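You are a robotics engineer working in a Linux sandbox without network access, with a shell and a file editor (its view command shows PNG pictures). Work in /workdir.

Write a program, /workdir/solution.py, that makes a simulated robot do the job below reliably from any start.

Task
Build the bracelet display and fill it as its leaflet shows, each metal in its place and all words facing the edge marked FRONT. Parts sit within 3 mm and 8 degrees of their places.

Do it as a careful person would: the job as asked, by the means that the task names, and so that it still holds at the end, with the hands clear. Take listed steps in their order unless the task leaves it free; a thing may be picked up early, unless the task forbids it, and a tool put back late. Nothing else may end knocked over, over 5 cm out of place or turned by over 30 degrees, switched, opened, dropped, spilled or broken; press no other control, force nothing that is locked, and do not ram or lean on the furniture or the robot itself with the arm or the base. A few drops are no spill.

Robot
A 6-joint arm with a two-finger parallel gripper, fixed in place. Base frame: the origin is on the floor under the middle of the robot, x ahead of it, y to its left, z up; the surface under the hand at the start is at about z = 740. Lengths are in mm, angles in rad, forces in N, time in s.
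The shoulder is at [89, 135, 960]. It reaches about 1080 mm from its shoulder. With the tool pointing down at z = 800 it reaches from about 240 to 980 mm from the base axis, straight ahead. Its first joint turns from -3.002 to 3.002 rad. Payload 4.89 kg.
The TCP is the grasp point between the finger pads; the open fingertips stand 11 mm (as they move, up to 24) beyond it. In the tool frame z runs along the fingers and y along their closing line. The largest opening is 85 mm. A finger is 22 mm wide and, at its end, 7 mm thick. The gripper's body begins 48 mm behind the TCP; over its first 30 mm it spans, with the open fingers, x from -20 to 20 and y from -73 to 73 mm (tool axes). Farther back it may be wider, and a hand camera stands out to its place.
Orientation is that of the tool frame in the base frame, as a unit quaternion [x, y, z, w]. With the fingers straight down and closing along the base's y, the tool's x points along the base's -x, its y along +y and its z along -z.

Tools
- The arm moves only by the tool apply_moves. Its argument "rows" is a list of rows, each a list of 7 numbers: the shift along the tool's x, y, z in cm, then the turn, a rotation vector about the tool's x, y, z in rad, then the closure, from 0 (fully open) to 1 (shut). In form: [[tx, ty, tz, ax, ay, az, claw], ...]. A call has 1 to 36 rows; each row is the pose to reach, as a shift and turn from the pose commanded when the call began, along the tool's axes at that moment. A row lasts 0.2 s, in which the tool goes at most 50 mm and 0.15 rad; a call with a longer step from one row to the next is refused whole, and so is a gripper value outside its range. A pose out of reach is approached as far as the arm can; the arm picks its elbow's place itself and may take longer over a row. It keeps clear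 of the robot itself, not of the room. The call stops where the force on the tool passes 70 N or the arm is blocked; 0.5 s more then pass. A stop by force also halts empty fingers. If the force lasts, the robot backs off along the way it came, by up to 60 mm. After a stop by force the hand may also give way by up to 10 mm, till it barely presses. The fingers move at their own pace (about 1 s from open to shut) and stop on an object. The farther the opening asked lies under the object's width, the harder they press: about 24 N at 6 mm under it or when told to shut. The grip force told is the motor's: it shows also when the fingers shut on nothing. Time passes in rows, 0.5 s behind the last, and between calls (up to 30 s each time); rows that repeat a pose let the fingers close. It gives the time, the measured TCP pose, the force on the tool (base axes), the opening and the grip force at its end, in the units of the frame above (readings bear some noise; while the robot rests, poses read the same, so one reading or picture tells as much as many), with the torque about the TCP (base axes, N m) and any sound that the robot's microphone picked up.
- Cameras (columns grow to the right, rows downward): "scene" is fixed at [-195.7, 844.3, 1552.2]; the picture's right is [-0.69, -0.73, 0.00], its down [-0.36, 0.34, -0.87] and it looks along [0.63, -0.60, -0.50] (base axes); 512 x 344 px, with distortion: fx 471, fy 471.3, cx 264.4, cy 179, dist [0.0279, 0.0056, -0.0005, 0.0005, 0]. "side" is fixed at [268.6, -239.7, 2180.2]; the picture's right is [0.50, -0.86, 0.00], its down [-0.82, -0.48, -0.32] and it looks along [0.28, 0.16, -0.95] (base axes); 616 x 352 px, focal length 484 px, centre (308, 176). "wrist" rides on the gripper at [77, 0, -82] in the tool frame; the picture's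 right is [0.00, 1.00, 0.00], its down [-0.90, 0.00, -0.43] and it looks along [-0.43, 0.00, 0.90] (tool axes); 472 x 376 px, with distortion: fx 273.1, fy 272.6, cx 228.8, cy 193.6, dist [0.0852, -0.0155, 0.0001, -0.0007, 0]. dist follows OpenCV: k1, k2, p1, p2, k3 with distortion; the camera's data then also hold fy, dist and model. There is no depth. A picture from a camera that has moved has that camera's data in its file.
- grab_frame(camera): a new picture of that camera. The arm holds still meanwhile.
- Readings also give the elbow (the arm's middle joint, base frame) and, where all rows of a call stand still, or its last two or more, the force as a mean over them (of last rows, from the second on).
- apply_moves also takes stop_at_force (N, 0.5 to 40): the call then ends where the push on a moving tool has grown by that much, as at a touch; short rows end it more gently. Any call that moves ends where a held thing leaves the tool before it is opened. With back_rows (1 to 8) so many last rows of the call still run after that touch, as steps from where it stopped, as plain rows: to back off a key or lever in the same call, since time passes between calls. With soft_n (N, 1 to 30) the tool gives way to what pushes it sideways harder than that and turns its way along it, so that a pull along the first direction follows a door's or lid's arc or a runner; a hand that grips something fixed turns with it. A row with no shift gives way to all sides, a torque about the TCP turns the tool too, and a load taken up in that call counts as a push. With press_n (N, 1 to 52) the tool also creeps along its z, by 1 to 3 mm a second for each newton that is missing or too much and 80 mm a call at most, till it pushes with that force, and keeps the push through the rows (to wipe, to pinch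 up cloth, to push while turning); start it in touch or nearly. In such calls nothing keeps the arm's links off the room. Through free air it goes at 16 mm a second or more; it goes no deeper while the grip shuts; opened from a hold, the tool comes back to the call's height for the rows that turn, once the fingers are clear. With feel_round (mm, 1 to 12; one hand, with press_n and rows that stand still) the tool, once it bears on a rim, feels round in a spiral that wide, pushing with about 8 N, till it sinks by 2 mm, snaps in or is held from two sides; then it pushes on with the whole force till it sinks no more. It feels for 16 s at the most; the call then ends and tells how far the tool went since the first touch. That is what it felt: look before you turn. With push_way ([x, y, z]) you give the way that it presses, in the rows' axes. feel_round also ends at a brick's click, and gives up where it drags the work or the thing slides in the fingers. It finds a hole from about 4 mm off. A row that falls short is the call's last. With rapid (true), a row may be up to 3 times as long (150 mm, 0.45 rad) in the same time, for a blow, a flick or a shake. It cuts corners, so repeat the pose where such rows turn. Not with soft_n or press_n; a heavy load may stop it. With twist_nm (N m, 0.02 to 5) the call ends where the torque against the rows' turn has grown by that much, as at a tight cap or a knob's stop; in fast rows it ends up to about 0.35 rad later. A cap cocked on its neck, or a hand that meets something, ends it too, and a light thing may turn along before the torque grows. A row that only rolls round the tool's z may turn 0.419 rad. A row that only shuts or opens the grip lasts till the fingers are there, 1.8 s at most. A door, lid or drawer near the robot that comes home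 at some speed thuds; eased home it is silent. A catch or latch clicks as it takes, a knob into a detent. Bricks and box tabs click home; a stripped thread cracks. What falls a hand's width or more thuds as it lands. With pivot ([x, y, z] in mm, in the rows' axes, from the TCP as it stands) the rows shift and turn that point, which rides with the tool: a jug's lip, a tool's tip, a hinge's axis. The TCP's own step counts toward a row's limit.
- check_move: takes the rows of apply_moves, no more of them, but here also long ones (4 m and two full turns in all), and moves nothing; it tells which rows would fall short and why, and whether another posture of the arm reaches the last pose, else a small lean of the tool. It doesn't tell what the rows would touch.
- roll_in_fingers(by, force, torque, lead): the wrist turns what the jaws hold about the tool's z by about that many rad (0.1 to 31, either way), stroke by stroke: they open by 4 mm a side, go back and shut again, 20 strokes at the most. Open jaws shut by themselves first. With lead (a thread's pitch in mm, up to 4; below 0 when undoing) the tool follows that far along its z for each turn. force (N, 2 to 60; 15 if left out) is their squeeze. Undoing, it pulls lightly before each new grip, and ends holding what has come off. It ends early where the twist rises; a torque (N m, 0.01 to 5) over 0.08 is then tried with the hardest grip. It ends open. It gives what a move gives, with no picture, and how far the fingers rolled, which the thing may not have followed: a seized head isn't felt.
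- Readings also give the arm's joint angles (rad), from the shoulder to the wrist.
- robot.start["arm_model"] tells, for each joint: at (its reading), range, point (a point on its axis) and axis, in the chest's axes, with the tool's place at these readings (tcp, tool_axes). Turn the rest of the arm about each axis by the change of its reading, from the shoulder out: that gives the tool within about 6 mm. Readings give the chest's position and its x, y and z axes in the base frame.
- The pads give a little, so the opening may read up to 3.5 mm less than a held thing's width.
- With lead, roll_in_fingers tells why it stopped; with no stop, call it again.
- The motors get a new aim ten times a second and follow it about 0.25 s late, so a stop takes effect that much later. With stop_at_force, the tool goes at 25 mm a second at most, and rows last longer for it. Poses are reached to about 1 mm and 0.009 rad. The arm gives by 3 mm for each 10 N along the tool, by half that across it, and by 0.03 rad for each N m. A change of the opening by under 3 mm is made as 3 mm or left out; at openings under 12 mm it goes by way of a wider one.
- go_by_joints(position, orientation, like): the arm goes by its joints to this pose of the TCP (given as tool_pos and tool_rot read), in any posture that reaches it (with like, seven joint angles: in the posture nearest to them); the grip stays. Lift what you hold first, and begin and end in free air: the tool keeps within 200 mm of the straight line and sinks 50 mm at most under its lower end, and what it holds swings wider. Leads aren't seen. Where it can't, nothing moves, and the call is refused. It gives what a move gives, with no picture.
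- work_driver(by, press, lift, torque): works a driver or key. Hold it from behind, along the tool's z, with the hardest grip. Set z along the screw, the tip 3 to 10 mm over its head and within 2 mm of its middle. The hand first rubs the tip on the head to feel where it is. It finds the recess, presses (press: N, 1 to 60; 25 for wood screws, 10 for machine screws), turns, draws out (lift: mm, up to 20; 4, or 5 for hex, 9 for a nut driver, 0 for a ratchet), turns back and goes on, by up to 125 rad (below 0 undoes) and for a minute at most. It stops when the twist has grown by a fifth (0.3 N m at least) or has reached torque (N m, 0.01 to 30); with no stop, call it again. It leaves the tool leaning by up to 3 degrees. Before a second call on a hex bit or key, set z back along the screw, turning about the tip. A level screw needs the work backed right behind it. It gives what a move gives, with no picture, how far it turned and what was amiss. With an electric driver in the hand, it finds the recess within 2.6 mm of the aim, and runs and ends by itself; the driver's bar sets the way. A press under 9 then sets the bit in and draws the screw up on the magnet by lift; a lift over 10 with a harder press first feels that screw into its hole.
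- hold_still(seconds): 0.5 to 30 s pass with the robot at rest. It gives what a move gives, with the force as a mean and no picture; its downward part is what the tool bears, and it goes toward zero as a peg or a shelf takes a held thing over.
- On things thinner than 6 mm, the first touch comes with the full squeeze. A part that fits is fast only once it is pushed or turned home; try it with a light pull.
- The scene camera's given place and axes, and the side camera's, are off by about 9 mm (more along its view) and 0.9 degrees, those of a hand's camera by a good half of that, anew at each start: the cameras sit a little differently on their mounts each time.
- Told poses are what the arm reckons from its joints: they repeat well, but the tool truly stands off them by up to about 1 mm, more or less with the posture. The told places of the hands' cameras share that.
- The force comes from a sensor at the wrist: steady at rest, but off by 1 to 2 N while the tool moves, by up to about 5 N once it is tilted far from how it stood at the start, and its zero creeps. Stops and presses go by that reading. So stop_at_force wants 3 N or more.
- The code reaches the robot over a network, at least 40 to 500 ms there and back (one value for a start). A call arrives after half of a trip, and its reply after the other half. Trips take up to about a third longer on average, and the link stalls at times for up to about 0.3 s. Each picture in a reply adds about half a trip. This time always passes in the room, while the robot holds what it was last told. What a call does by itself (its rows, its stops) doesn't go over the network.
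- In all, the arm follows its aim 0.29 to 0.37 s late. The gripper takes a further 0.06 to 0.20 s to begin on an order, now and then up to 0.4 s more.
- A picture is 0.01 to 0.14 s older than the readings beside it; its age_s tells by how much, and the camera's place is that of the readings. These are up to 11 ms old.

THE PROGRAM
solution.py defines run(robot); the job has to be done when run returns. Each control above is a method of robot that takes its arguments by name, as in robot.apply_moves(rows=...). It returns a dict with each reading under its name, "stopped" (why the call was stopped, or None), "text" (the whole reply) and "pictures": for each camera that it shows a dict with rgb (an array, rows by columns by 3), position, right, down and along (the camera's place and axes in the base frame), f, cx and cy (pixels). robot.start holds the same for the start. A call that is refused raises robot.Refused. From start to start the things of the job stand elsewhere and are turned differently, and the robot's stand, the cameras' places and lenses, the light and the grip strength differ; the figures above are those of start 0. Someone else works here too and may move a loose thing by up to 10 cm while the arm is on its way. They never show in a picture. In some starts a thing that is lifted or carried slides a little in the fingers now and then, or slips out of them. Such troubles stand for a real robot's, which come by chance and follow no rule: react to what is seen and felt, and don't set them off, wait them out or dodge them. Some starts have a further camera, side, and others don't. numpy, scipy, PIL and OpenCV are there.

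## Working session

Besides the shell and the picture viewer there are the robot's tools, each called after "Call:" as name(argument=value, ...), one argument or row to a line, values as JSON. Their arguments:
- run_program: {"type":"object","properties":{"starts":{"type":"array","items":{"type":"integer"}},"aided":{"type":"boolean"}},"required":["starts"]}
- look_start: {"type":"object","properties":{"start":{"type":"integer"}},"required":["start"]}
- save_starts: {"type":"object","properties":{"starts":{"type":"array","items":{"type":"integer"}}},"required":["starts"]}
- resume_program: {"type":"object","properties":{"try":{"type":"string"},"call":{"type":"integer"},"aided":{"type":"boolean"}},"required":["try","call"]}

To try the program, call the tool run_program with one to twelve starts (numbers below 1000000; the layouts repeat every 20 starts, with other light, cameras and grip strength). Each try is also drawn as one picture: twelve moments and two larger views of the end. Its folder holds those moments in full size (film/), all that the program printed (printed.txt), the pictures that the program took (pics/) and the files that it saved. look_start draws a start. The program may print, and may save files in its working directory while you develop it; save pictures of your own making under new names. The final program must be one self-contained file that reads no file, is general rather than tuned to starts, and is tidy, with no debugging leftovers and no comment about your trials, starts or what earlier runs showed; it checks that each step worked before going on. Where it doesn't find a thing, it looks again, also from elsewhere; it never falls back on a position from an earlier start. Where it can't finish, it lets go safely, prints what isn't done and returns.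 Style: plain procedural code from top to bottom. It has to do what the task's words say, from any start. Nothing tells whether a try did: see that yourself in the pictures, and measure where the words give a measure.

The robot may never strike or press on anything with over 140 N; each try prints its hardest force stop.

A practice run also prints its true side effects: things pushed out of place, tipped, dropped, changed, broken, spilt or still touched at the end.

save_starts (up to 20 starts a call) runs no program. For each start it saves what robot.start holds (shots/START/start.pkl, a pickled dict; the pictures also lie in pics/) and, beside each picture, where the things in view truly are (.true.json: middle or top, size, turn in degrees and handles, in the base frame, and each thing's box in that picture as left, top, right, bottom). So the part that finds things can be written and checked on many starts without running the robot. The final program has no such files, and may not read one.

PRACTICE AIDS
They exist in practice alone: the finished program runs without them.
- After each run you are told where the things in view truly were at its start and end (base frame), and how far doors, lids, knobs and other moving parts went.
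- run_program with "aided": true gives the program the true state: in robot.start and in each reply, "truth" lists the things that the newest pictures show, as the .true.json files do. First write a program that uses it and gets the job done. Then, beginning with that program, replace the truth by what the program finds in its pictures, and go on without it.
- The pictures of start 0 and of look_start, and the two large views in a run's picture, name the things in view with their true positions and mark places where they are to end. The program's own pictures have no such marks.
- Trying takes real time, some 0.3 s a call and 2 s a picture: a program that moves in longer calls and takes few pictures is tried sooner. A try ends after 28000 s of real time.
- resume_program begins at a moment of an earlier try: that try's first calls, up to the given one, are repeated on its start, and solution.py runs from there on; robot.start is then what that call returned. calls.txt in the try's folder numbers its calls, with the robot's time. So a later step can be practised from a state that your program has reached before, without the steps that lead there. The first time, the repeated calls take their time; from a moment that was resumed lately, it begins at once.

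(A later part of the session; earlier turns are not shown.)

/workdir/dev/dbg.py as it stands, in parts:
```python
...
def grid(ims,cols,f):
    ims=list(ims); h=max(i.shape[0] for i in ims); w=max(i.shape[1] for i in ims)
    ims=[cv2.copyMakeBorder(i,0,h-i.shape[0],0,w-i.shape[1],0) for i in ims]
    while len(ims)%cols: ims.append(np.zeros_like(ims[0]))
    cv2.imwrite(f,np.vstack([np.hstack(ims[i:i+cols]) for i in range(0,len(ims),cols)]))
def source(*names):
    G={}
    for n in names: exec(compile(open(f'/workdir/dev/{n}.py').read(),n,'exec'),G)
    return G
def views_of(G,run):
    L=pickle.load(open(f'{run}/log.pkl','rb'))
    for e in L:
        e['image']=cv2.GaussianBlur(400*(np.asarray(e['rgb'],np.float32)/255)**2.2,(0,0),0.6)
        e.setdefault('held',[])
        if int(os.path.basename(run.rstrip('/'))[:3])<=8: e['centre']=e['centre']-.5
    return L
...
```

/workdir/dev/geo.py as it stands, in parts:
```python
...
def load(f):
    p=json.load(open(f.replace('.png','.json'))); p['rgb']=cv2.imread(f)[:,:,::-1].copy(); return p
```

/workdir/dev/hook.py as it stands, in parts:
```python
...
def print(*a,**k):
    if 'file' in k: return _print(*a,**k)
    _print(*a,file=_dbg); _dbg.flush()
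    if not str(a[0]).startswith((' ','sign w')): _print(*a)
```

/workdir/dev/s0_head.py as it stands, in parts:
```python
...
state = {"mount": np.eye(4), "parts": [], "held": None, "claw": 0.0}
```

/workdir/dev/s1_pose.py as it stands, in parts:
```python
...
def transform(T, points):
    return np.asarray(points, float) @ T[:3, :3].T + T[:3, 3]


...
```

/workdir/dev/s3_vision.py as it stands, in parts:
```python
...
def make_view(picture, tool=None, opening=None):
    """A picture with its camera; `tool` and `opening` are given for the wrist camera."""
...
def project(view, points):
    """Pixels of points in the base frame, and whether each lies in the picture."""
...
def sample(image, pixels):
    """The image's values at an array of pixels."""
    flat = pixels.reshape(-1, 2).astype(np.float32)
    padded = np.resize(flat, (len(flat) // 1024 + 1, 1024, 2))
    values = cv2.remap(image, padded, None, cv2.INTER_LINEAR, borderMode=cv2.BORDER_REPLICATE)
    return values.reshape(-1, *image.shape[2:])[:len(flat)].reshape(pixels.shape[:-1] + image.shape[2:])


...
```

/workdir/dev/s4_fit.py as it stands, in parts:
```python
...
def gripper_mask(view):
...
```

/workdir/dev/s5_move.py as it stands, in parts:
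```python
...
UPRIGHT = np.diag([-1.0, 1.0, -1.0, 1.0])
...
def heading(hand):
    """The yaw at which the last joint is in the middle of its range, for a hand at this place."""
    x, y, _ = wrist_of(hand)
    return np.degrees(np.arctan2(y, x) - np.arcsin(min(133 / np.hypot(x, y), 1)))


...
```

Call:
run_program(
  starts=[1,2,3,4,5,6,7,8,9],
  aided=true,
)

```text
start 1: the program ran to its end; ended at 1487 s after 729 calls; force stops 0; side effects: none; picture: runs/012_start1/film.png
truly, at the start (base frame, mm): display plinth middle [478.0, 462.0, 749.0], turned -41.0 degrees; stepped side middle [302.0, 773.0, 815.0], turned 45.0 degrees; cuff former middle [672.0, 339.0, 761.0], turned -45.0 degrees; aluminium wide cuff middle [444.0, 242.0, 747.0], turned -13.0 degrees; stepped side middle [332.0, 802.0, 815.0], turned 45.0 degrees; cuff former middle [735.0, 276.0, 761.0], turned -45.0 degrees; brass wide cuff middle [558.0, 221.0, 755.0], turned 122.0 degrees; cuff former middle [818.0, 241.0, 761.0], turned -68.0 degrees; cuff former middle [914.0, 269.0, 758.0], turned 55.0 degrees; display step middle [223.0, 694.0, 766.0], turned -45.0 degrees; cuff former middle [703.0, 403.0, 761.0], turned 24.0 degrees; copper wide cuff middle [630.0, 4.0, 747.0], turned -53.0 degrees; display step middle [166.0, 637.0, 766.0], turned -45.0 degrees; cuff former middle [785.0, 171.0, 761.0], turned 123.0 degrees; aluminium wide cuff middle [601.0, 316.0, 755.0], turned -126.0 degrees; brass wide cuff middle [660.0, 166.0, 755.0], turned 80.0 degrees
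truly, at the end (base frame, mm): display plinth middle [478.0, 462.0, 749.0], turned -41.0 degrees; stepped side middle [394.0, 537.0, 809.0], turned -41.0 degrees; cuff former middle [494.0, 480.0, 842.0], turned 139.0 degrees; aluminium wide cuff middle [492.0, 479.0, 836.0], turned -42.0 degrees; stepped side middle [564.0, 388.0, 809.0], turned -41.0 degrees; cuff former middle [492.0, 375.0, 806.0], turned 141.0 degrees; brass wide cuff middle [440.0, 418.0, 800.0], turned -41.0 degrees; cuff former middle [441.0, 420.0, 806.0], turned 139.0 degrees; cuff former middle [545.0, 435.0, 842.0], turned -39.0 degrees; display step middle [494.0, 480.0, 828.0], turned -41.0 degrees; cuff former middle [443.0, 525.0, 842.0], turned -41.0 degrees; copper wide cuff middle [442.0, 524.0, 836.0], turned -41.0 degrees; display step middle [441.0, 420.0, 792.0], turned 139.0 degrees; cuff former middle [390.0, 464.0, 806.0], turned -40.0 degrees; aluminium wide cuff middle [389.0, 462.0, 800.0], turned -39.0 degrees; brass wide cuff middle [544.0, 434.0, 836.0], turned -39.0 degrees
LOST step [ -0.  -0. 160.] 42.8 stopped in row 5: the held thing left the tool; the commanded pose is now the measured one
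done
cpu 100

start 2: the program ran to its end; ended at 458 s after 259 calls; force stops 0; side effects: display step1 is still touched; picture: runs/012_start2/film.png
truly, at the start (base frame, mm): display plinth middle [680.0, -121.0, 749.0], turned 82.0 degrees; stepped side middle [761.0, 217.0, 815.0], turned -2.0 degrees; cuff former middle [715.0, -335.0, 761.0], turned -90.0 degrees; aluminium wide cuff middle [470.0, -321.0, 747.0], turned -10.0 degrees; stepped side middle [803.0, 216.0, 815.0], turned -2.0 degrees; cuff former middle [715.0, -425.0, 761.0], turned -90.0 degrees; brass wide cuff middle [558.0, -512.0, 755.0], turned -44.0 degrees; cuff former middle [715.0, -515.0, 761.0], turned -90.0 degrees; cuff former middle [785.0, -515.0, 761.0], turned -90.0 degrees; display step middle [649.0, 220.0, 766.0], turned -92.0 degrees; cuff former middle [816.0, -339.0, 761.0], turned 91.0 degrees; copper wide cuff middle [643.0, -515.0, 755.0], turned -90.0 degrees; display step middle [569.0, 223.0, 766.0], turned -92.0 degrees; cuff former middle [818.0, -435.0, 761.0], turned 23.0 degrees; aluminium wide cuff middle [621.0, -323.0, 755.0], turned -80.0 degrees; brass wide cuff middle [643.0, -425.0, 755.0], turned -90.0 degrees
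truly, at the end (base frame, mm): display plinth middle [680.0, -123.0, 749.0], turned 82.0 degrees; stepped side middle [664.0, -235.0, 809.0], turned 82.0 degrees; cuff former middle [715.0, -335.0, 761.0], turned -90.0 degrees; aluminium wide cuff middle [470.0, -321.0, 747.0], turned -10.0 degrees; stepped side middle [694.0, -11.0, 809.0], turned 82.0 degrees; cuff former middle [715.0, -425.0, 761.0], turned -90.0 degrees; brass wide cuff middle [558.0, -512.0, 755.0], turned -44.0 degrees; cuff former middle [715.0, -515.0, 761.0], turned -90.0 degrees; cuff former middle [785.0, -515.0, 761.0], turned -90.0 degrees; display step middle [672.0, -122.0, 1007.0], turned 170.0 degrees; cuff former middle [816.0, -339.0, 761.0], turned 91.0 degrees; copper wide cuff middle [643.0, -515.0, 755.0], turned -90.0 degrees; display step middle [748.0, -151.0, 787.0], turned 82.0 degrees; cuff former middle [818.0, -435.0, 761.0], turned 23.0 degrees; aluminium wide cuff middle [621.0, -323.0, 755.0], turned -80.0 degrees; brass wide cuff middle [643.0, -425.0, 755.0], turned -90.0 degrees
LOST step [ 191. -425.  116.] 4.8 stopped in row 6: the held thing left the tool; the commanded pose is now the measured one
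FAILED step 54.1 None
cpu 73

start 3: the program ran to its end; ended at 1367 s after 798 calls; force stops 0; side effects: none; picture: runs/012_start3/film.png
truly, at the start (base frame, mm): display plinth middle [538.0, 424.0, 749.0], turned 21.0 degrees; stepped side middle [396.0, 748.0, 815.0], turned 46.0 degrees; cuff former middle [743.0, 336.0, 761.0], turned -46.0 degrees; aluminium wide cuff middle [664.0, 189.0, 755.0], turned -179.0 degrees; stepped side middle [425.0, 778.0, 815.0], turned 46.0 degrees; cuff former middle [806.0, 271.0, 761.0], turned -46.0 degrees; brass wide cuff middle [648.0, 40.0, 747.0], turned -158.0 degrees; cuff former middle [868.0, 206.0, 761.0], turned -46.0 degrees; cuff former middle [928.0, 242.0, 761.0], turned 47.0 degrees; display step middle [318.0, 667.0, 766.0], turned -44.0 degrees; cuff former middle [794.0, 384.0, 761.0], turned -46.0 degrees; copper wide cuff middle [816.0, 156.0, 755.0], turned -46.0 degrees; display step middle [262.0, 610.0, 766.0], turned -44.0 degrees; cuff former middle [856.0, 319.0, 761.0], turned -46.0 degrees; aluminium wide cuff middle [691.0, 286.0, 755.0], turned -46.0 degrees; brass wide cuff middle [754.0, 221.0, 755.0], turned -46.0 degrees
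truly, at the end (base frame, mm): display plinth middle [538.0, 424.0, 749.0], turned 21.0 degrees; stepped side middle [433.0, 383.0, 809.0], turned 21.0 degrees; cuff former middle [559.0, 371.0, 806.0], turned -157.0 degrees; aluminium wide cuff middle [497.0, 345.0, 800.0], turned 23.0 degrees; stepped side middle [643.0, 466.0, 809.0], turned 21.0 degrees; cuff former middle [496.0, 347.0, 806.0], turned -158.0 degrees; brass wide cuff middle [595.0, 470.0, 836.0], turned 25.0 degrees; cuff former middle [594.0, 471.0, 842.0], turned -158.0 degrees; cuff former middle [530.0, 446.0, 842.0], turned 22.0 degrees; display step middle [559.0, 372.0, 792.0], turned -159.0 degrees; cuff former middle [623.0, 397.0, 806.0], turned -159.0 degrees; copper wide cuff middle [624.0, 395.0, 800.0], turned 21.0 degrees; display step middle [530.0, 446.0, 828.0], turned -159.0 degrees; cuff former middle [467.0, 421.0, 842.0], turned -158.0 degrees; aluminium wide cuff middle [530.0, 444.0, 836.0], turned 22.0 degrees; brass wide cuff middle [560.0, 369.0, 800.0], turned 21.0 degrees
FAILED sign 84.8 None
cpu 102

start 4: the program ran to its end; ended at 799 s after 458 calls; force stops 0; side effects: none; picture: runs/012_start4/film.png
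truly, at the start (base frame, mm): display plinth middle [422.0, 489.0, 749.0], turned -43.0 degrees; stepped side middle [282.0, 796.0, 815.0], turned 48.0 degrees; cuff former middle [665.0, 353.0, 761.0], turned -75.0 degrees; aluminium wide cuff middle [433.0, 256.0, 747.0], turned 96.0 degrees; stepped side middle [310.0, 828.0, 815.0], turned 48.0 degrees; cuff former middle [752.0, 264.0, 761.0], turned 171.0 degrees; brass wide cuff middle [539.0, 142.0, 747.0], turned -74.0 degrees; cuff former middle [798.0, 198.0, 758.0], turned -50.0 degrees; cuff former middle [828.0, 314.0, 761.0], turned 76.0 degrees; display step middle [207.0, 713.0, 766.0], turned -42.0 degrees; cuff former middle [686.0, 424.0, 761.0], turned -45.0 degrees; copper wide cuff middle [713.0, 196.0, 755.0], turned -45.0 degrees; display step middle [154.0, 654.0, 766.0], turned -42.0 degrees; cuff former middle [750.0, 360.0, 761.0], turned -45.0 degrees; aluminium wide cuff middle [586.0, 324.0, 755.0], turned -45.0 degrees; brass wide cuff middle [620.0, 236.0, 755.0], turned -145.0 degrees
truly, at the end (base frame, mm): display plinth middle [422.0, 489.0, 749.0], turned -43.0 degrees; stepped side middle [340.0, 566.0, 809.0], turned -43.0 degrees; cuff former middle [432.0, 402.0, 806.0], turned 137.0 degrees; aluminium wide cuff middle [433.0, 256.0, 747.0], turned 96.0 degrees; stepped side middle [505.0, 412.0, 809.0], turned -43.0 degrees; cuff former middle [382.0, 448.0, 806.0], turned -43.0 degrees; brass wide cuff middle [539.0, 142.0, 747.0], turned -74.0 degrees; cuff former middle [798.0, 198.0, 758.0], turned -50.0 degrees; cuff former middle [389.0, 552.0, 842.0], turned 137.0 degrees; display step middle [438.0, 506.0, 828.0], turned -43.0 degrees; cuff former middle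 [332.0, 494.0, 806.0], turned -43.0 degrees; copper wide cuff middle [713.0, 196.0, 755.0], turned -45.0 degrees; display step middle [382.0, 448.0, 792.0], turned 137.0 degrees; cuff former middle [760.0, 332.0, 761.0], turned -44.0 degrees; aluminium wide cuff middle [586.0, 324.0, 755.0], turned -45.0 degrees; brass wide cuff middle [620.0, 236.0, 755.0], turned -145.0 degrees
FAILED former 84.8 stopped in row 6: the arm was blocked (forearm on something outside); the commanded pose is now the measured one
cpu 83

start 5: the program ran to its end; ended at 1060 s after 686 calls; force stops 0; side effects: none; picture: runs/012_start5/film.png
truly, at the start (base frame, mm): display plinth middle [481.0, 475.0, 749.0], turned -43.0 degrees; stepped side middle [372.0, 776.0, 815.0], turned 45.0 degrees; cuff former middle [692.0, 400.0, 761.0], turned -168.0 degrees; aluminium wide cuff middle [575.0, 242.0, 753.0], turned -118.0 degrees; stepped side middle [402.0, 806.0, 815.0], turned 45.0 degrees; cuff former middle [771.0, 311.0, 761.0], turned -45.0 degrees; brass wide cuff middle [634.0, 172.0, 752.0], turned 74.0 degrees; cuff former middle [843.0, 236.0, 761.0], turned -39.0 degrees; cuff former middle [884.0, 297.0, 761.0], turned -45.0 degrees; display step middle [294.0, 696.0, 766.0], turned -45.0 degrees; cuff former middle [760.0, 447.0, 761.0], turned 27.0 degrees; copper wide cuff middle [783.0, 196.0, 755.0], turned -45.0 degrees; display step middle [237.0, 640.0, 766.0], turned -45.0 degrees; cuff former middle [820.0, 360.0, 761.0], turned -45.0 degrees; aluminium wide cuff middle [656.0, 324.0, 755.0], turned -45.0 degrees; brass wide cuff middle [720.0, 260.0, 755.0], turned -45.0 degrees
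truly, at the end (base frame, mm): display plinth middle [481.0, 475.0, 749.0], turned -43.0 degrees; stepped side middle [399.0, 552.0, 809.0], turned -43.0 degrees; cuff former middle [447.0, 538.0, 842.0], turned 136.0 degrees; aluminium wide cuff middle [391.0, 478.0, 800.0], turned -44.0 degrees; stepped side middle [564.0, 398.0, 809.0], turned -43.0 degrees; cuff former middle [496.0, 491.0, 842.0], turned 137.0 degrees; brass wide cuff middle [441.0, 431.0, 800.0], turned -44.0 degrees; cuff former middle [442.0, 433.0, 806.0], turned 136.0 degrees; cuff former middle [392.0, 479.0, 806.0], turned 137.0 degrees; display step middle [497.0, 491.0, 828.0], turned -43.0 degrees; cuff former middle [546.0, 444.0, 842.0], turned -43.0 degrees; copper wide cuff middle [490.0, 384.0, 800.0], turned -41.0 degrees; display step middle [442.0, 433.0, 792.0], turned 137.0 degrees; cuff former middle [492.0, 385.0, 806.0], turned 137.0 degrees; aluminium wide cuff middle [496.0, 490.0, 836.0], turned -44.0 degrees; brass wide cuff middle [545.0, 442.0, 836.0], turned -43.0 degrees
done
cpu 98

start 6: the program ran to its end; ended at 1085 s after 710 calls; force stops 0; side effects: none; picture: runs/012_start6/film.png
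truly, at the start (base frame, mm): display plinth middle [664.0, -102.0, 749.0], turned 8.0 degrees; stepped side middle [759.0, 190.0, 815.0], turned -5.0 degrees; cuff former middle [715.0, -335.0, 761.0], turned -90.0 degrees; aluminium wide cuff middle [450.0, -318.0, 747.0], turned 34.0 degrees; stepped side middle [801.0, 186.0, 815.0], turned -5.0 degrees; cuff former middle [715.0, -425.0, 761.0], turned -90.0 degrees; brass wide cuff middle [572.0, -391.0, 755.0], turned 24.0 degrees; cuff former middle [715.0, -515.0, 761.0], turned -90.0 degrees; cuff former middle [785.0, -515.0, 761.0], turned -90.0 degrees; display step middle [647.0, 198.0, 766.0], turned -95.0 degrees; cuff former middle [798.0, -350.0, 761.0], turned 103.0 degrees; copper wide cuff middle [594.0, -530.0, 755.0], turned -80.0 degrees; display step middle [567.0, 205.0, 766.0], turned -95.0 degrees; cuff former middle [785.0, -425.0, 761.0], turned -90.0 degrees; aluminium wide cuff middle [642.0, -319.0, 755.0], turned 172.0 degrees; brass wide cuff middle [643.0, -425.0, 755.0], turned -90.0 degrees
truly, at the end (base frame, mm): display plinth middle [664.0, -102.0, 749.0], turned 8.0 degrees; stepped side middle [552.0, -117.0, 809.0], turned 8.0 degrees; cuff former middle [727.0, -69.0, 842.0], turned -172.0 degrees; aluminium wide cuff middle [606.0, -170.0, 800.0], turned 8.0 degrees; stepped side middle [775.0, -85.0, 809.0], turned 8.0 degrees; cuff former middle [673.0, -158.0, 806.0], turned -172.0 degrees; brass wide cuff middle [673.0, -160.0, 800.0], turned 9.0 degrees; cuff former middle [606.0, -168.0, 806.0], turned -172.0 degrees; cuff former middle [660.0, -79.0, 842.0], turned -171.0 degrees; display step middle [660.0, -79.0, 828.0], turned 8.0 degrees; cuff former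 middle [740.0, -149.0, 806.0], turned 8.0 degrees; copper wide cuff middle [593.0, -91.0, 836.0], turned 9.0 degrees; display step middle [673.0, -158.0, 792.0], turned -172.0 degrees; cuff former middle [593.0, -89.0, 842.0], turned -171.0 degrees; aluminium wide cuff middle [661.0, -81.0, 836.0], turned 10.0 degrees; brass wide cuff middle [727.0, -70.0, 836.0], turned 9.0 degrees
LOST former [ -0.   0. 112.] 14.7 stopped in row 3: the held thing left the tool; the commanded pose is now the measured one
done
cpu 101

start 7: the program ran to its end; ended at 703 s after 412 calls; force stops 0; side effects: pressed on wally- with the arm or base; picture: runs/012_start7/film.png
truly, at the start (base frame, mm): display plinth middle [441.0, 469.0, 749.0], turned -44.0 degrees; stepped side middle [282.0, 790.0, 815.0], turned 44.0 degrees; cuff former middle [636.0, 375.0, 761.0], turned -45.0 degrees; aluminium wide cuff middle [464.0, 177.0, 747.0], turned 15.0 degrees; stepped side middle [312.0, 819.0, 815.0], turned 44.0 degrees; cuff former middle [700.0, 311.0, 761.0], turned -45.0 degrees; brass wide cuff middle [391.0, 256.0, 747.0], turned 22.0 degrees; cuff former middle [810.0, 213.0, 758.0], turned 93.0 degrees; cuff former middle [859.0, 315.0, 759.0], turned 86.0 degrees; display step middle [202.0, 712.0, 766.0], turned -46.0 degrees; cuff former middle [662.0, 483.0, 758.0], turned -79.0 degrees; copper wide cuff middle [713.0, 197.0, 755.0], turned -45.0 degrees; display step middle [144.0, 656.0, 766.0], turned -46.0 degrees; cuff former middle [783.0, 356.0, 761.0], turned -59.0 degrees; aluminium wide cuff middle [541.0, 280.0, 755.0], turned 176.0 degrees; brass wide cuff middle [649.0, 260.0, 755.0], turned -45.0 degrees
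truly, at the end (base frame, mm): display plinth middle [441.0, 469.0, 749.0], turned -44.0 degrees; stepped side middle [360.0, 547.0, 809.0], turned -43.0 degrees; cuff former middle [452.0, 380.0, 806.0], turned 136.0 degrees; aluminium wide cuff middle [464.0, 177.0, 747.0], turned 15.0 degrees; stepped side middle [524.0, 391.0, 809.0], turned -44.0 degrees; cuff former middle [353.0, 474.0, 806.0], turned 136.0 degrees; brass wide cuff middle [391.0, 256.0, 747.0], turned 22.0 degrees; cuff former middle [808.0, 214.0, 759.0], turned 97.0 degrees; cuff former middle [859.0, 315.0, 759.0], turned 86.0 degrees; display step middle [458.0, 485.0, 828.0], turned -44.0 degrees; cuff former middle [661.0, 483.0, 758.0], turned -80.0 degrees; copper wide cuff middle [713.0, 197.0, 755.0], turned -45.0 degrees; display step middle [403.0, 427.0, 792.0], turned 136.0 degrees; cuff former middle [403.0, 427.0, 806.0], turned 136.0 degrees; aluminium wide cuff middle [541.0, 280.0, 755.0], turned 176.0 degrees; brass wide cuff middle [649.0, 260.0, 755.0], turned -45.0 degrees
FAILED former 84.8 None
cpu 72

start 8: the program ran to its end; ended at 998 s after 491 calls; force stops 0; side effects: pressed on wally- with the arm or base; picture: runs/012_start8/film.png
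truly, at the start (base frame, mm): display plinth middle [488.0, 460.0, 749.0], turned -45.0 degrees; stepped side middle [345.0, 727.0, 815.0], turned 43.0 degrees; cuff former middle [638.0, 344.0, 761.0], turned 171.0 degrees; aluminium wide cuff middle [568.0, 69.0, 747.0], turned -5.0 degrees; stepped side middle [376.0, 756.0, 815.0], turned 43.0 degrees; cuff former middle [734.0, 272.0, 761.0], turned -46.0 degrees; brass wide cuff middle [466.0, 175.0, 747.0], turned -158.0 degrees; cuff former middle [797.0, 208.0, 761.0], turned -46.0 degrees; cuff former middle [901.0, 230.0, 759.0], turned -176.0 degrees; display step middle [263.0, 651.0, 766.0], turned -47.0 degrees; cuff former middle [721.0, 385.0, 761.0], turned -46.0 degrees; copper wide cuff middle [772.0, 139.0, 755.0], turned -72.0 degrees; display step middle [204.0, 597.0, 766.0], turned -47.0 degrees; cuff former middle [818.0, 287.0, 761.0], turned -135.0 degrees; aluminium wide cuff middle [592.0, 249.0, 755.0], turned 10.0 degrees; brass wide cuff middle [642.0, 197.0, 755.0], turned -136.0 degrees
truly, at the end (base frame, mm): display plinth middle [488.0, 460.0, 749.0], turned -45.0 degrees; stepped side middle [408.0, 539.0, 809.0], turned -45.0 degrees; cuff former middle [504.0, 475.0, 842.0], turned -45.0 degrees; aluminium wide cuff middle [568.0, 69.0, 747.0], turned -5.0 degrees; stepped side middle [568.0, 380.0, 809.0], turned -45.0 degrees; cuff former middle [399.0, 466.0, 806.0], turned 135.0 degrees; brass wide cuff middle [466.0, 175.0, 747.0], turned -158.0 degrees; cuff former middle [448.0, 418.0, 806.0], turned 135.0 degrees; cuff former middle [901.0, 230.0, 759.0], turned -176.0 degrees; display step middle [504.0, 475.0, 828.0], turned 135.0 degrees; cuff former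 middle [456.0, 523.0, 842.0], turned 135.0 degrees; copper wide cuff middle [772.0, 139.0, 755.0], turned -72.0 degrees; display step middle [447.0, 418.0, 792.0], turned 135.0 degrees; cuff former middle [496.0, 370.0, 806.0], turned 135.0 degrees; aluminium wide cuff middle [592.0, 249.0, 755.0], turned 10.0 degrees; brass wide cuff middle [642.0, 197.0, 755.0], turned -136.0 degrees
FAILED former 84.8 None
cpu 84

start 9: the program ran to its end; ended at 512 s after 272 calls; force stops 0; side effects: none; picture: runs/012_start9/film.png
truly, at the start (base frame, mm): display plinth middle [522.0, 498.0, 749.0], turned -52.0 degrees; stepped side middle [354.0, 796.0, 815.0], turned 53.0 degrees; cuff former middle [707.0, 375.0, 761.0], turned -45.0 degrees; aluminium wide cuff middle [583.0, 145.0, 747.0], turned -103.0 degrees; stepped side middle [380.0, 829.0, 815.0], turned 53.0 degrees; cuff former middle [771.0, 311.0, 761.0], turned -45.0 degrees; brass wide cuff middle [670.0, 211.0, 755.0], turned -45.0 degrees; cuff former middle [849.0, 232.0, 761.0], turned -112.0 degrees; cuff former middle [943.0, 305.0, 758.0], turned 132.0 degrees; display step middle [286.0, 707.0, 766.0], turned -37.0 degrees; cuff former middle [757.0, 424.0, 761.0], turned -45.0 degrees; copper wide cuff middle [783.0, 196.0, 755.0], turned -45.0 degrees; display step middle [238.0, 643.0, 766.0], turned -37.0 degrees; cuff former middle [855.0, 354.0, 761.0], turned -105.0 degrees; aluminium wide cuff middle [656.0, 324.0, 755.0], turned -45.0 degrees; brass wide cuff middle [720.0, 260.0, 755.0], turned -45.0 degrees
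truly, at the end (base frame, mm): display plinth middle [522.0, 498.0, 749.0], turned -52.0 degrees; stepped side middle [453.0, 587.0, 809.0], turned -52.0 degrees; cuff former middle [707.0, 375.0, 761.0], turned -45.0 degrees; aluminium wide cuff middle [583.0, 145.0, 747.0], turned -103.0 degrees; stepped side middle [593.0, 409.0, 809.0], turned -52.0 degrees; cuff former middle [771.0, 311.0, 761.0], turned -45.0 degrees; brass wide cuff middle [670.0, 211.0, 755.0], turned -45.0 degrees; cuff former middle [849.0, 232.0, 761.0], turned -112.0 degrees; cuff former middle [943.0, 305.0, 758.0], turned 132.0 degrees; display step middle [404.0, 625.0, 802.0], turned -124.0 degrees; cuff former middle [757.0, 424.0, 761.0], turned -45.0 degrees; copper wide cuff middle [783.0, 196.0, 755.0], turned -45.0 degrees; display step middle [479.0, 462.0, 792.0], turned 128.0 degrees; cuff former middle [855.0, 354.0, 761.0], turned -105.0 degrees; aluminium wide cuff middle [656.0, 324.0, 755.0], turned -45.0 degrees; brass wide cuff middle [720.0, 260.0, 755.0], turned -45.0 degrees
LOST step [114. -87. 161.] 6.2 stopped in row 12: the held thing left the tool; the commanded pose is now the measured one
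FAILED step 84.6 None
cpu 120
```

```bash
cd /workdir/runs; for r in 012_start4 012_start7 012_start8; do echo $r; grep -n -m3 -B2 'blocked' $r/trace.txt | cut -c1-230; grep -c blocked $r/trace.txt; grep -E '==|grasp|width|touched' $r/dbg.txt | tail -12 | cut -c1-100; done
```

```text
012_start4
370-370 move<<genexpr><travel 4  631.3 [721.1, 223.7, 832.3] [0.4, 0.2, 0.3] [-0.07, 0.06, 0.03] 47.5 0.1 
371-371 look 94
372:372 move<<genexpr><travel 4  634.1 [773.8, 209.9, 811.7] [0.6, 0.2, -0.1] [-0.04, 0.08, 0.04] 47.5 0.1 {'stopped': 'stopped in row 4: the arm was blocked; the commanded pose is now the measured one', 'stops so far': 1, 'stoppe
373-373 look 95
374:374 move<settle<pick 4  636.0 [783.4, 204.2, 806.3] [0.1, 0.5, -0.4] [-0.08, 0.02, 0.02] 47.5 0.0 {'stopped': 'stopped in row 4: the arm was blocked (forearm on something outside); the commanded pose is now the measured one', 
375:375 creep<pick<do_job 15 {'stop_at_force': 5} 638.8 [779.3, 214.1, 802.2] [0.2, 0.6, 0.3] [-0.11, 0.02, 0.02] 47.5 0.1 {'stopped': 'stopped in row 7: the arm was blocked (forearm on something outside); the commanded pose is no
25
[98] == former None [ 0.  22.5 89. ] 795.9 199.9 745.6 | 131.0 -11.9 0.9
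  grasp yaw 0 z 32 room 11.1
  touched on the way down 24.587922462963775
[104] == former None [ 0.  22.5 89. ] 796.1 199.9 745.0 | 130.7 -11.6 1.1
  grasp yaw 0 z 32 room 11.1
  touched on the way down 24.788803510767707
[110] == former None [ 0.  22.5 89. ] 796.1 200.0 745.4 | 130.9 -11.7 1.0
  grasp yaw 0 z 32 room 11.1
  touched on the way down 17.10283726917669
[116] == former None [ 0.  22.5 89. ] 796.0 200.0 745.2 | 131.0 -11.8 1.1
  grasp yaw 0 z 32 room 11.1
  touched on the way down 14.51943015162567
012_start7
302-302 grip<pick<do_job 1  512.2 [534.3, 355.7, 863.2] [0.2, -0.3, 0.1] [0.06, -0.01, -0.01] 47.6 0.0 {'mean force': [0.12, -0.58, 0.1]}
303-303 move<<genexpr><travel 1  513.2 [534.3, 356.5, 874.1] [-0.1, -0.7, 0.1] [0.11, -0.05, -0.02] 47.6 0.1 
304:304 move<<genexpr><travel 30  519.2 [831.5, 257.1, 875.1] [0.3, -0.2, -0.1] [0.07, 0.0, -0.01] 47.6 0.1 {'stopped': 'stopped in row 27: the arm was blocked; the commanded pose is now the measured one', 'stops so far': 1, 'stop
--
306-306 move<<genexpr><travel 3  520.8 [769.2, 282.3, 830.9] [-0.1, -0.5, -0.3] [0.12, -0.04, 0.0] 47.6 0.0 {'stops so far': 1}
307-307 look 80
308:308 move<<genexpr><travel 4  523.4 [789.9, 243.5, 813.9] [0.2, -0.5, -0.1] [0.11, -0.01, -0.01] 47.6 0.0 {'stopped': 'stopped in row 4: the arm was blocked (forearm on something outside); the commanded pose is now the measured
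309-309 look 81
310:310 move<settle<pick 6  526.1 [790.6, 240.7, 806.7] [-0.1, -1.0, 0.3] [0.17, -0.07, -0.02] 47.6 0.1 {'stopped': 'stopped in row 5: the arm was blocked (forearm on something outside); the commanded pose is now the measured one'
32
[90] == former None [-68.   22.5  89. ] 808.5 215.2 745.5 | 95.4 -9.4 8.2
  grasp yaw 0 z 32 room 11.9
  touched on the way down 21.64221629467943
[96] == former None [-68.   22.5  89. ] 804.9 219.4 746.4 | 96.2 -11.4 9.7
  grasp yaw 0 z 32 room 11.9
  touched on the way down 24.679987342152913
[102] == former None [-68.   22.5  89. ] 805.4 218.3 746.3 | 96.8 -11.3 8.8
  grasp yaw 0 z 32 room 11.9
  touched on the way down 22.755910384259664
[108] == former None [-68.   22.5  89. ] 805.5 216.8 745.7 | 97.5 -10.6 8.6
  grasp yaw 0 z 32 room 11.9
  touched on the way down 31.58860428498292
012_start8
387-387 grip<pick<do_job 1  804.5 [585.0, 450.7, 900.4] [0.0, -0.2, 0.4] [0.01, 0.02, -0.01] 47.5 0.1 {'mean force': [0.05, -0.18, 0.47]}
388-388 move<<genexpr><travel 1  806.0 [584.7, 450.9, 917.5] [-0.1, -0.1, 0.0] [0.02, -0.01, -0.02] 47.5 0.0 
389:389 move<<genexpr><travel 15  810.6 [856.3, 223.4, 917.7] [-0.5, -0.1, 0.2] [0.02, -0.06, -0.04] 47.5 0.1 {'stopped': 'stopped in row 14: the arm was blocked (forearm on something outside); the commanded pose is now the measur
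390-390 look 97
391:391 move<<genexpr><travel 5  813.0 [873.6, 233.7, 881.2] [-0.5, 0.2, 0.0] [-0.04, -0.07, -0.03] 47.5 0.0 {'stopped': 'stopped in row 4: the arm was blocked; the commanded pose is now the measured one', 'hardest press of base, 
392-392 look 98
393:393 move<<genexpr><travel 4  816.1 [867.4, 243.9, 877.8] [-0.3, 0.5, -0.1] [-0.07, -0.05, -0.01] 47.5 0.0 {'stopped': 'stopped in row 3: the arm was blocked (forearm on something outside); the commanded pose is now the measure
37
[108] == former None [68.  22.5 89. ] 898.1 233.2 745.8 | -176.8 -9.6 -10.7
  grasp yaw 180 z 32 room 10.9
  touched on the way down 60.70089286898258
[114] == former None [68.  22.5 89. ] 898.3 233.0 745.7 | -176.6 -9.6 -10.4
  grasp yaw 180 z 32 room 10.9
  touched on the way down 68.19009575263044
[120] == former None [68.  22.5 89. ] 898.1 232.9 745.9 | -177.0 -9.8 -10.2
  grasp yaw 180 z 32 room 10.9
  touched on the way down 75.39108311916368
[126] == former None [68.  22.5 89. ] 898.3 233.0 745.5 | -176.8 -9.2 -10.4
  grasp yaw 180 z 32 room 10.9
  touched on the way down 53.30454272603333
```

View /workdir/runs/012_start4/film.png

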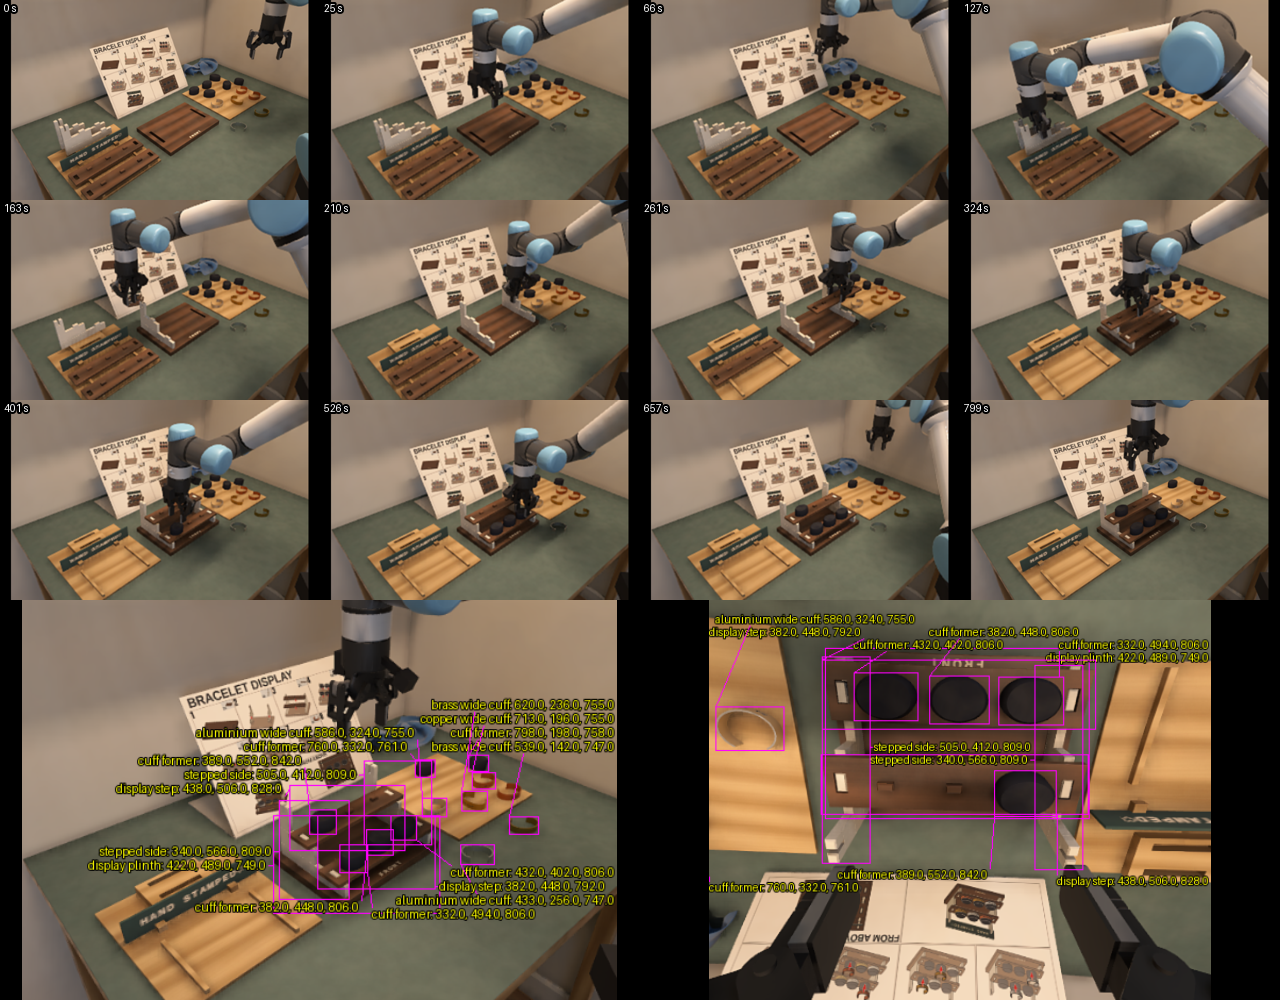

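```bash
cd /workdir/dev; python3 - <<'E'
import pickle,json,numpy as np
s=pickle.load(open('../shots/4/start.pkl','rb'))
print(s.keys()); print(json.dumps(s['arm_model'])); print(s['tool_pos'],s['elbow'],s['joint angles'])
for i in range(20):
    s=pickle.load(open(f'../shots/{i}/start.pkl','rb')); p=s['pictures']['scene']
    print(i,np.round(s['tool_pos']),np.round(s['elbow']),np.round(p['position']),np.round(p['along'],2),'side' in s['pictures'], np.round(s['arm_model']['joints'][0]['point']) if 'joints' in s['arm_model'] else '')
E
grep -m2 'hardest press' ../runs/012_start8/trace.txt | cut -c1-600; grep 'hardest press' ../runs/012_start4/trace.txt | tail -1| cut -c1-600; cat t_map.py
```

```text
dict_keys(['stopped', 'text', 'time', 'tool_pos', 'tool_rot', 'force', 'moment', 'grip_width', 'finger_force', 'joint angles', 'elbow', 'chest position', 'chest axes', 'pictures', 'arm_model'])
{"at": [0.09652, 0.04485, 0.0, 1.8881, 1.9326, 1.57097, 0.09704], "range": [[-2.96706, 2.96706], [-1.65806, 1.95477], [0.0, 0.0], [0.03491, 2.86234], [-1.15192, 4.76475], [-2.96706, 2.96706], [-3.05433, 3.05433]], "point": [[60.0, 0.0, 0.0], [46.7, 137.4, 0.0], [46.7, 137.4, 0.0], [78.3, 8.8, 424.6], [443.2, 44.2, 285.7], [430.9, 170.6, 285.7], [530.4, 180.2, 185.7]], "axis": [[0.0, 0.0, 1.0], [-0.0964, 0.9953, 0.0], [0.0, 0.0, 0.0], [-0.0964, 0.9953, 0.0], [0.0964, -0.9953, 0.0], [-0.9953, -0.0964, 0.0003], [-0.0003, -0.0002, -1.0]], "slides": [false, false, false, false, false, false, false], "tcp": [530.4, 180.2, 43.7], "tool_axes": [[-1.0, 0.0005, 0.0003], [0.0005, 1.0, -0.0002], [-0.0003, -0.0002, -1.0]]}
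[530.3, 179.9, 1003.7] [78.2, 9.0, 1385.0] [0.096, 0.045, 0.0, 1.888, 1.932, 1.571, 0.098]
0 [ 616.   16. 1048.] [ 119.   -6. 1381.] [-196.  844. 1552.] [ 0.63 -0.6  -0.5 ] True 
1 [ 463.  337. 1061.] [  79.   17. 1384.] [-178.  670. 1642.] [ 0.61 -0.16 -0.78] True 
2 [ 547.   42. 1088.] [  44.   10. 1385.] [ 366.  697. 1370.] [ 0.29 -0.75 -0.59] True 
3 [ 395.  356. 1054.] [  46.    0. 1385.] [ 241.  926. 1653.] [ 0.18 -0.5  -0.84] True 
4 [ 530.  180. 1004.] [  78.    9. 1385.] [-414.  479. 1396.] [ 0.84  0.07 -0.54] True 
5 [ 519.  348. 1070.] [ 125.   36. 1379.] [-164.  669. 1548.] [ 0.67 -0.13 -0.73] True 
6 [ 321. -373. 1030.] [  54.   41. 1383.] [ 180.  480. 1504.] [ 0.5  -0.55 -0.67] True 
7 [ 533.  237. 1014.] [  99.   15. 1383.] [-214.  471. 1632.] [ 0.62  0.05 -0.78] True 
8 [ 538.  156. 1056.] [  62.    7. 1385.] [-243.  762. 1447.] [ 0.71 -0.29 -0.64] True 
9 [542. 143. 999.] [  79.    7. 1385.] [ -93.  422. 1707.] [ 0.56  0.1  -0.82] True 
10 [ 159.  414. 1049.] [  12.  -63. 1378.] [   4. 1145. 1894.] [ 0.27 -0.53 -0.8 ] True 
11 [ 535.  166. 1036.] [  68.    8. 1385.] [-285.  561. 1892.] [ 0.62 -0.11 -0.78] True 
12 [ 542.  139. 1047.] [  64.    7. 1385.] [-452.  812. 1721.] [ 0.72 -0.24 -0.65] True 
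13 [ 572.  234. 1050.] [ 122.   19. 1380.] [-505.  742. 1639.] [ 0.78 -0.19 -0.59] True 
14 [ 617.   22. 1073.] [ 115.   -4. 1381.] [-110.  638. 1638.] [ 0.58 -0.17 -0.8 ] True 
15 [ 459.  375. 1021.] [ 107.   34. 1381.] [  30.  504. 1422.] [ 0.62 -0.49 -0.61] True 
16 [ 193.  412. 1063.] [  11.  -56. 1379.] [ -40.  712. 1604.] [ 0.55 -0.31 -0.78] True 
17 [ 448. -108. 1034.] [ -18.   63. 1373.] [-154.  555. 1518.] [ 0.7  -0.24 -0.68] True 
18 [  39. -510. 1015.] [  60.  -22. 1384.] [ 724.  605. 1605.] [-0.17 -0.8  -0.57] True 
19 [ 447.  285. 1045.] [  41.   -0. 1385.] [-299.  464. 1588.] [ 0.68  0.07 -0.73] True 
389 move<<genexpr><travel 15  810.6 [856.3, 223.4, 917.7] [-0.5, -0.1, 0.2] [0.02, -0.06, -0.04] 47.5 0.1 {'stopped': 'stopped in row 14: the arm was blocked (forearm on something outside); the commanded pose is now the measured one', 'hardest press of base, trunk or arm so far': '38 N', 'stops so far': 1, 'stopped in row 14': 'the arm was blocked (forearm on something outside); the commanded pose is now the measured one'}
391 move<<genexpr><travel 5  813.0 [873.6, 233.7, 881.2] [-0.5, 0.2, 0.0] [-0.04, -0.07, -0.03] 47.5 0.0 {'stopped': 'stopped in row 4: the arm was blocked; the commanded pose is now the measured one', 'hardest press of base, trunk or arm so far': '38 N', 'stops so far': 2, 'stopped in row 4': 'the arm was blocked; the commanded pose is now the measured one'}
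457 move<<genexpr><travel 19  799.0 [417.3, 484.2, 1017.1] [0.4, 0.3, 0.2] [-0.03, 0.06, 0.02] 84.8 0.0 {'hardest press of base, trunk or arm so far': '87 N', 'stops so far': 25}
from dbg import *
G=source('s0_head','s1_pose','s2_shape','s3_vision','s4_fit'); globals().update({k:v for k,v in G.items() if not k.startswith('__')})
cal=pickle.load(open('cal.pkl','rb')); ims=[]
for s,i in ((7,4),(2,4),(7,6)):
    v=views_of(G,survey_run(s))[i]; P,state['mount']=cal[s]
    C=camera_of(v); c=C[:3,3]+C[:3,2]*(760-C[2,3])/C[2,2]
    t=np.arange(-330,330,2.); x,y=np.meshgrid(c[0]+t,c[1]+t)
    m=edge_maps(v,x,y,765).max(0)
    px,_=project(v,np.stack([x,y,x*0+765],-1))
    ims.append(cv2.resize(np.vstack([sample(v['rgb'],px)[...,::-1],np.repeat(np.uint8(m*255)[...,None],3,2)]),None,fx=1.4,fy=1.4))
grid(ims,3,'../pics/a.png')
```

```bash
cd /workdir/dev; cat > t_wall.py <<'E'
from dbg import *
G=source('s0_head','s1_pose','s2_shape','s3_vision','s4_fit','s5_move'); globals().update({k:v for k,v in G.items() if not k.startswith('__')})
def arm(hand):
    w=transform(hand,[0,0,242]); a=np.radians(heading(hand)); ax=np.array([-np.sin(a),np.cos(a),0]); n=np.cross(ax,hand[:3,2]); n/=np.linalg.norm(n)
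    return w, w-100*n, w-100*n-127*ax
ims=[]
for s,idx in ((4,95),(7,81),(8,97),(2,15)):
    run=glob.glob(f'/workdir/runs/012_start{s}')[0]; L=views_of(G,run); state['mount']=L[20]['state']['mount']
    t=np.arange(-300,1500,4.); x,y=np.meshgrid(t,-t+300); P=np.stack([x,y,x*0+740],-1)
    S=pickle.load(open(f'../shots/{s}/start.pkl','rb')); out=[]
    for cam in ('scene',):
        v=make_view(S['pictures'][cam]); px,ins=project(v,P); out.append(sample(S['pictures'][cam]['rgb'],px)[...,::-1]*ins[...,None])
    m=np.zeros_like(out[0])
    for v in L[:16]:
        px,ins=project(v,P); ins&=sample(gripper_mask(v),px)<.5; m[ins]=sample(v['rgb'],px)[...,::-1][ins]
    out.append(m)
    for im in out:
        for p in arm(L[idx]['tool']@UPRIGHT): cv2.circle(im,(int((p[0]+300)/4),int((600-p[1])/4)),14,(0,0,255),1)
    print(s,arm(L[idx]['tool']@UPRIGHT))
    ims.append(np.vstack(out))
grid(ims,4,'../pics/a.png')
E
sed -i 's/x,y=np.meshgrid(t,-t+300)/x,y=np.meshgrid(t,-t+600)/; s/(600-p\[1\])/(900-p[1])/' t_wall.py; python3 t_wall.py
```

```text
4 (array([ 809.33,  176.42, 1048.79]), array([ 710.47,  170.72, 1062.72]), array([ 717.78,   43.93, 1062.72]))
7 (array([ 830.52,  205.44, 1049.72]), array([ 732.14,  196.27, 1065.14]), array([ 743.93,   69.81, 1065.14]))
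8 (array([ 888.02,  186.27, 1154.83]), array([ 788.96,  179.93, 1166.97]), array([ 797.07,   53.19, 1166.97]))
2 (array([ 755.47, -510.52, 1172.43]), array([ 684.94, -439.63, 1172.47]), array([ 594.9 , -529.19, 1172.47]))
```

View /workdir/pics/a.png

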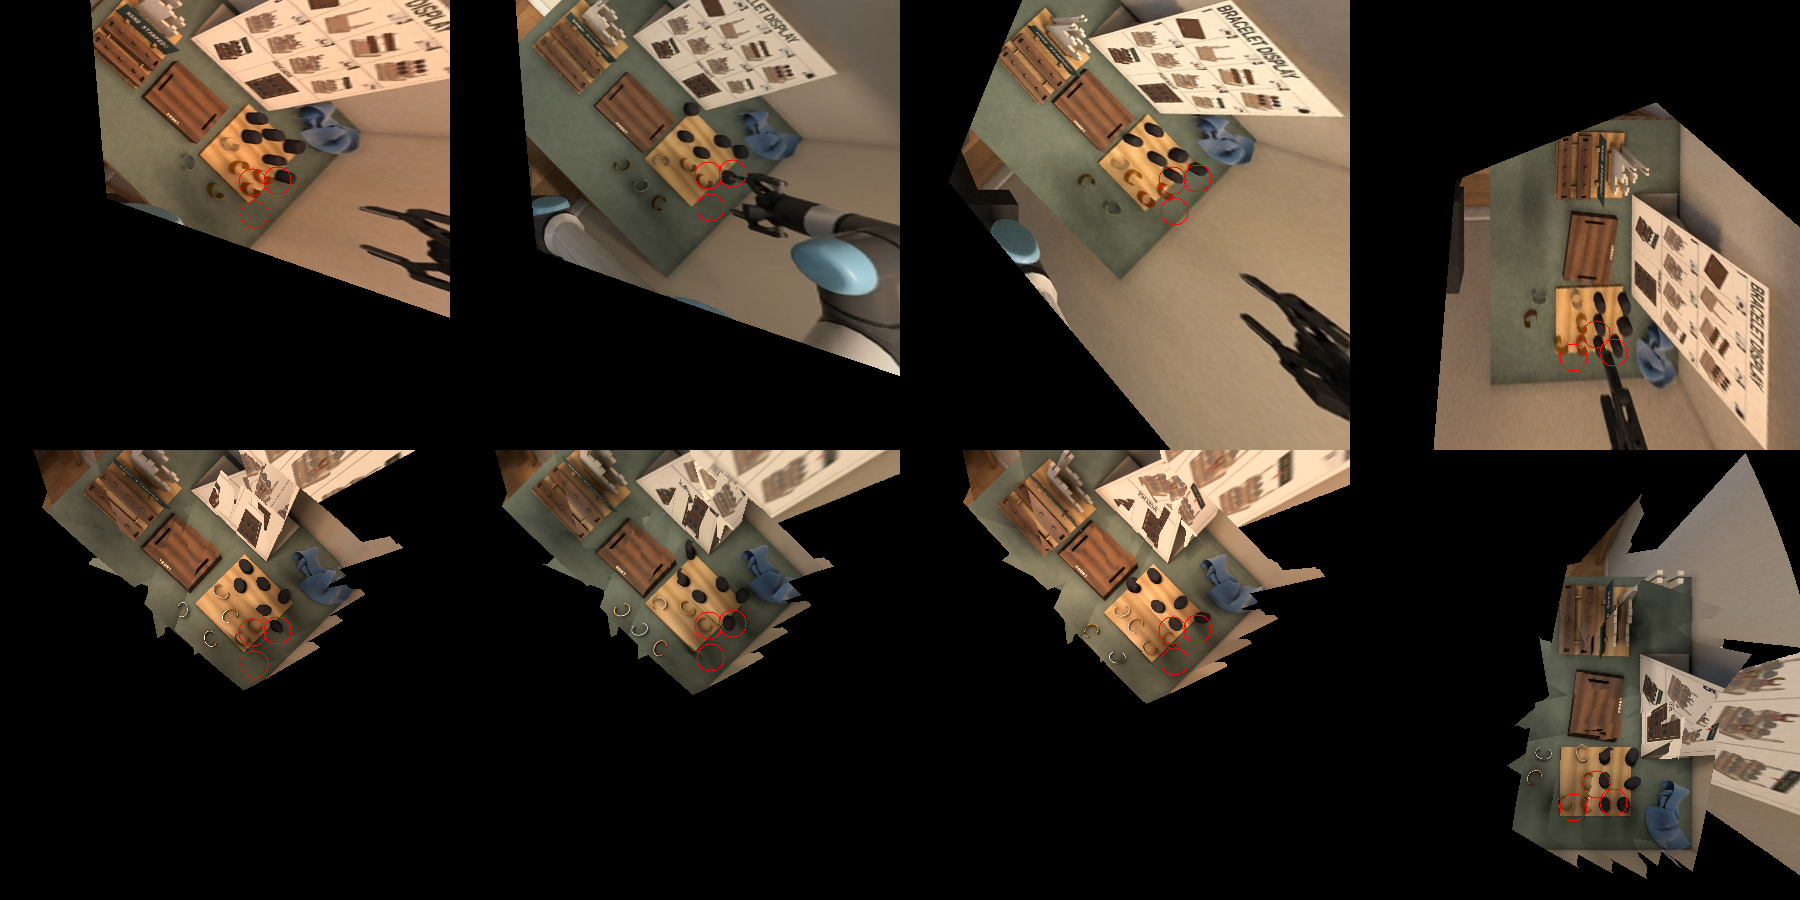

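```bash
cd /workdir/dev
grep -A12 '== sign' ../runs/012_start3/dbg.txt | head -24 | cut -c1-100; grep 'found sign' ../runs/012_start3/dbg.txt; python3 - <<'E'
import cv2,glob,numpy as np,pickle
ims=[]
for s in (2,9,3):
    L=pickle.load(open(f'../runs/012_start{s}/log.pkl','rb')); ims.append(L[-1]['rgb'][::-1,::-1,::-1])
    f=sorted(glob.glob(f'../runs/012_start{s}/film/*')); print(len(f),f[-3:])
cv2.imwrite('../pics/a.png',cv2.resize(np.hstack(ims),None,fx=1.2,fy=1.2))
E
```

```text
[164] == sign None [  0.   74.6 115. ] 577.6 1004.4 740.7 | -46.0 -0.5 1.0
[166]   refit sign 0.35 d -1.2 -1.2 4.0 | -0.7 -2.2 -0.9
  grasp yaw 0 z 50 room 35.3
[167]   refit sign 0.37 d -4.0 -0.5 0.8 | -2.4 -3.8 -2.6
  width 0.0 4
[170]   refit sign 0.48 d -0.9 4.0 -6.1 | 3.7 5.5 -3.9
[170]   copper [ 1.09 -0.78] 272 624.1 396.1 793.0 | 21.0 0.1 0.1
[170]   aluminium [ 0.   -0.02] 181 496.4 346.4 793.3 | 23.1 0.0 -0.2
[170]   copper [ 1.09 -0.77] 260 467.9 421.2 829.1 | 21.4 -0.3 -0.2
[170]   brass [ 0.45 -1.19] 178 594.5 471.4 829.0 | 24.2 -0.3 -0.1
[170]   aluminium [ 0.02 -0.03] 183 530.2 445.8 829.4 | 20.9 0.2 -0.1
[170]   brass [ 0.53 -1.44] 247 559.8 370.7 792.4 | 20.8 -0.0 -0.1
[170] == sign None [  0.   74.6 115. ] 575.4 1009.6 738.9 | -45.8 -0.8 -6.7
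[172]   refit sign 0.35 d -2.4 -0.5 0.4 | 1.0 0.8 0.3
  grasp yaw 0 z 50 room 35.7
[173]   refit sign 0.36 d -3.4 0.1 0.1 | -0.2 -0.1 0.3
  width 0.0 4
[176]   refit sign 0.49 d -0.3 -1.4 1.2 | -0.0 -0.0 -1.3
[176]   copper [ 1.09 -0.78] 272 624.1 396.1 793.0 | 21.0 0.1 0.1
[176]   aluminium [ 0.   -0.02] 181 496.4 346.4 793.3 | 23.1 0.0 -0.2
[176]   copper [ 1.09 -0.77] 260 467.9 421.2 829.1 | 21.4 -0.3 -0.2
[176]   brass [ 0.45 -1.19] 178 594.5 471.4 829.0 | 24.2 -0.3 -0.1
[176]   aluminium [ 0.02 -0.03] 183 530.2 445.8 829.4 | 20.9 0.2 -0.1
[176]   brass [ 0.53 -1.44] 247 559.8 370.7 792.4 | 20.8 -0.0 -0.1
[9] found sign 0.68 577.6 1004.4 740.7 | -46.0 -0.5 1.0
12 ['../runs/012_start2/film/09_330s.png', '../runs/012_start2/film/10_409s.png', '../runs/012_start2/film/11_458s.png']
12 ['../runs/012_start9/film/09_349s.png', '../runs/012_start9/film/10_442s.png', '../runs/012_start9/film/11_512s.png']
12 ['../runs/012_start3/film/09_1024s.png', '../runs/012_start3/film/10_1197s.png', '../runs/012_start3/film/11_1367s.png']
```

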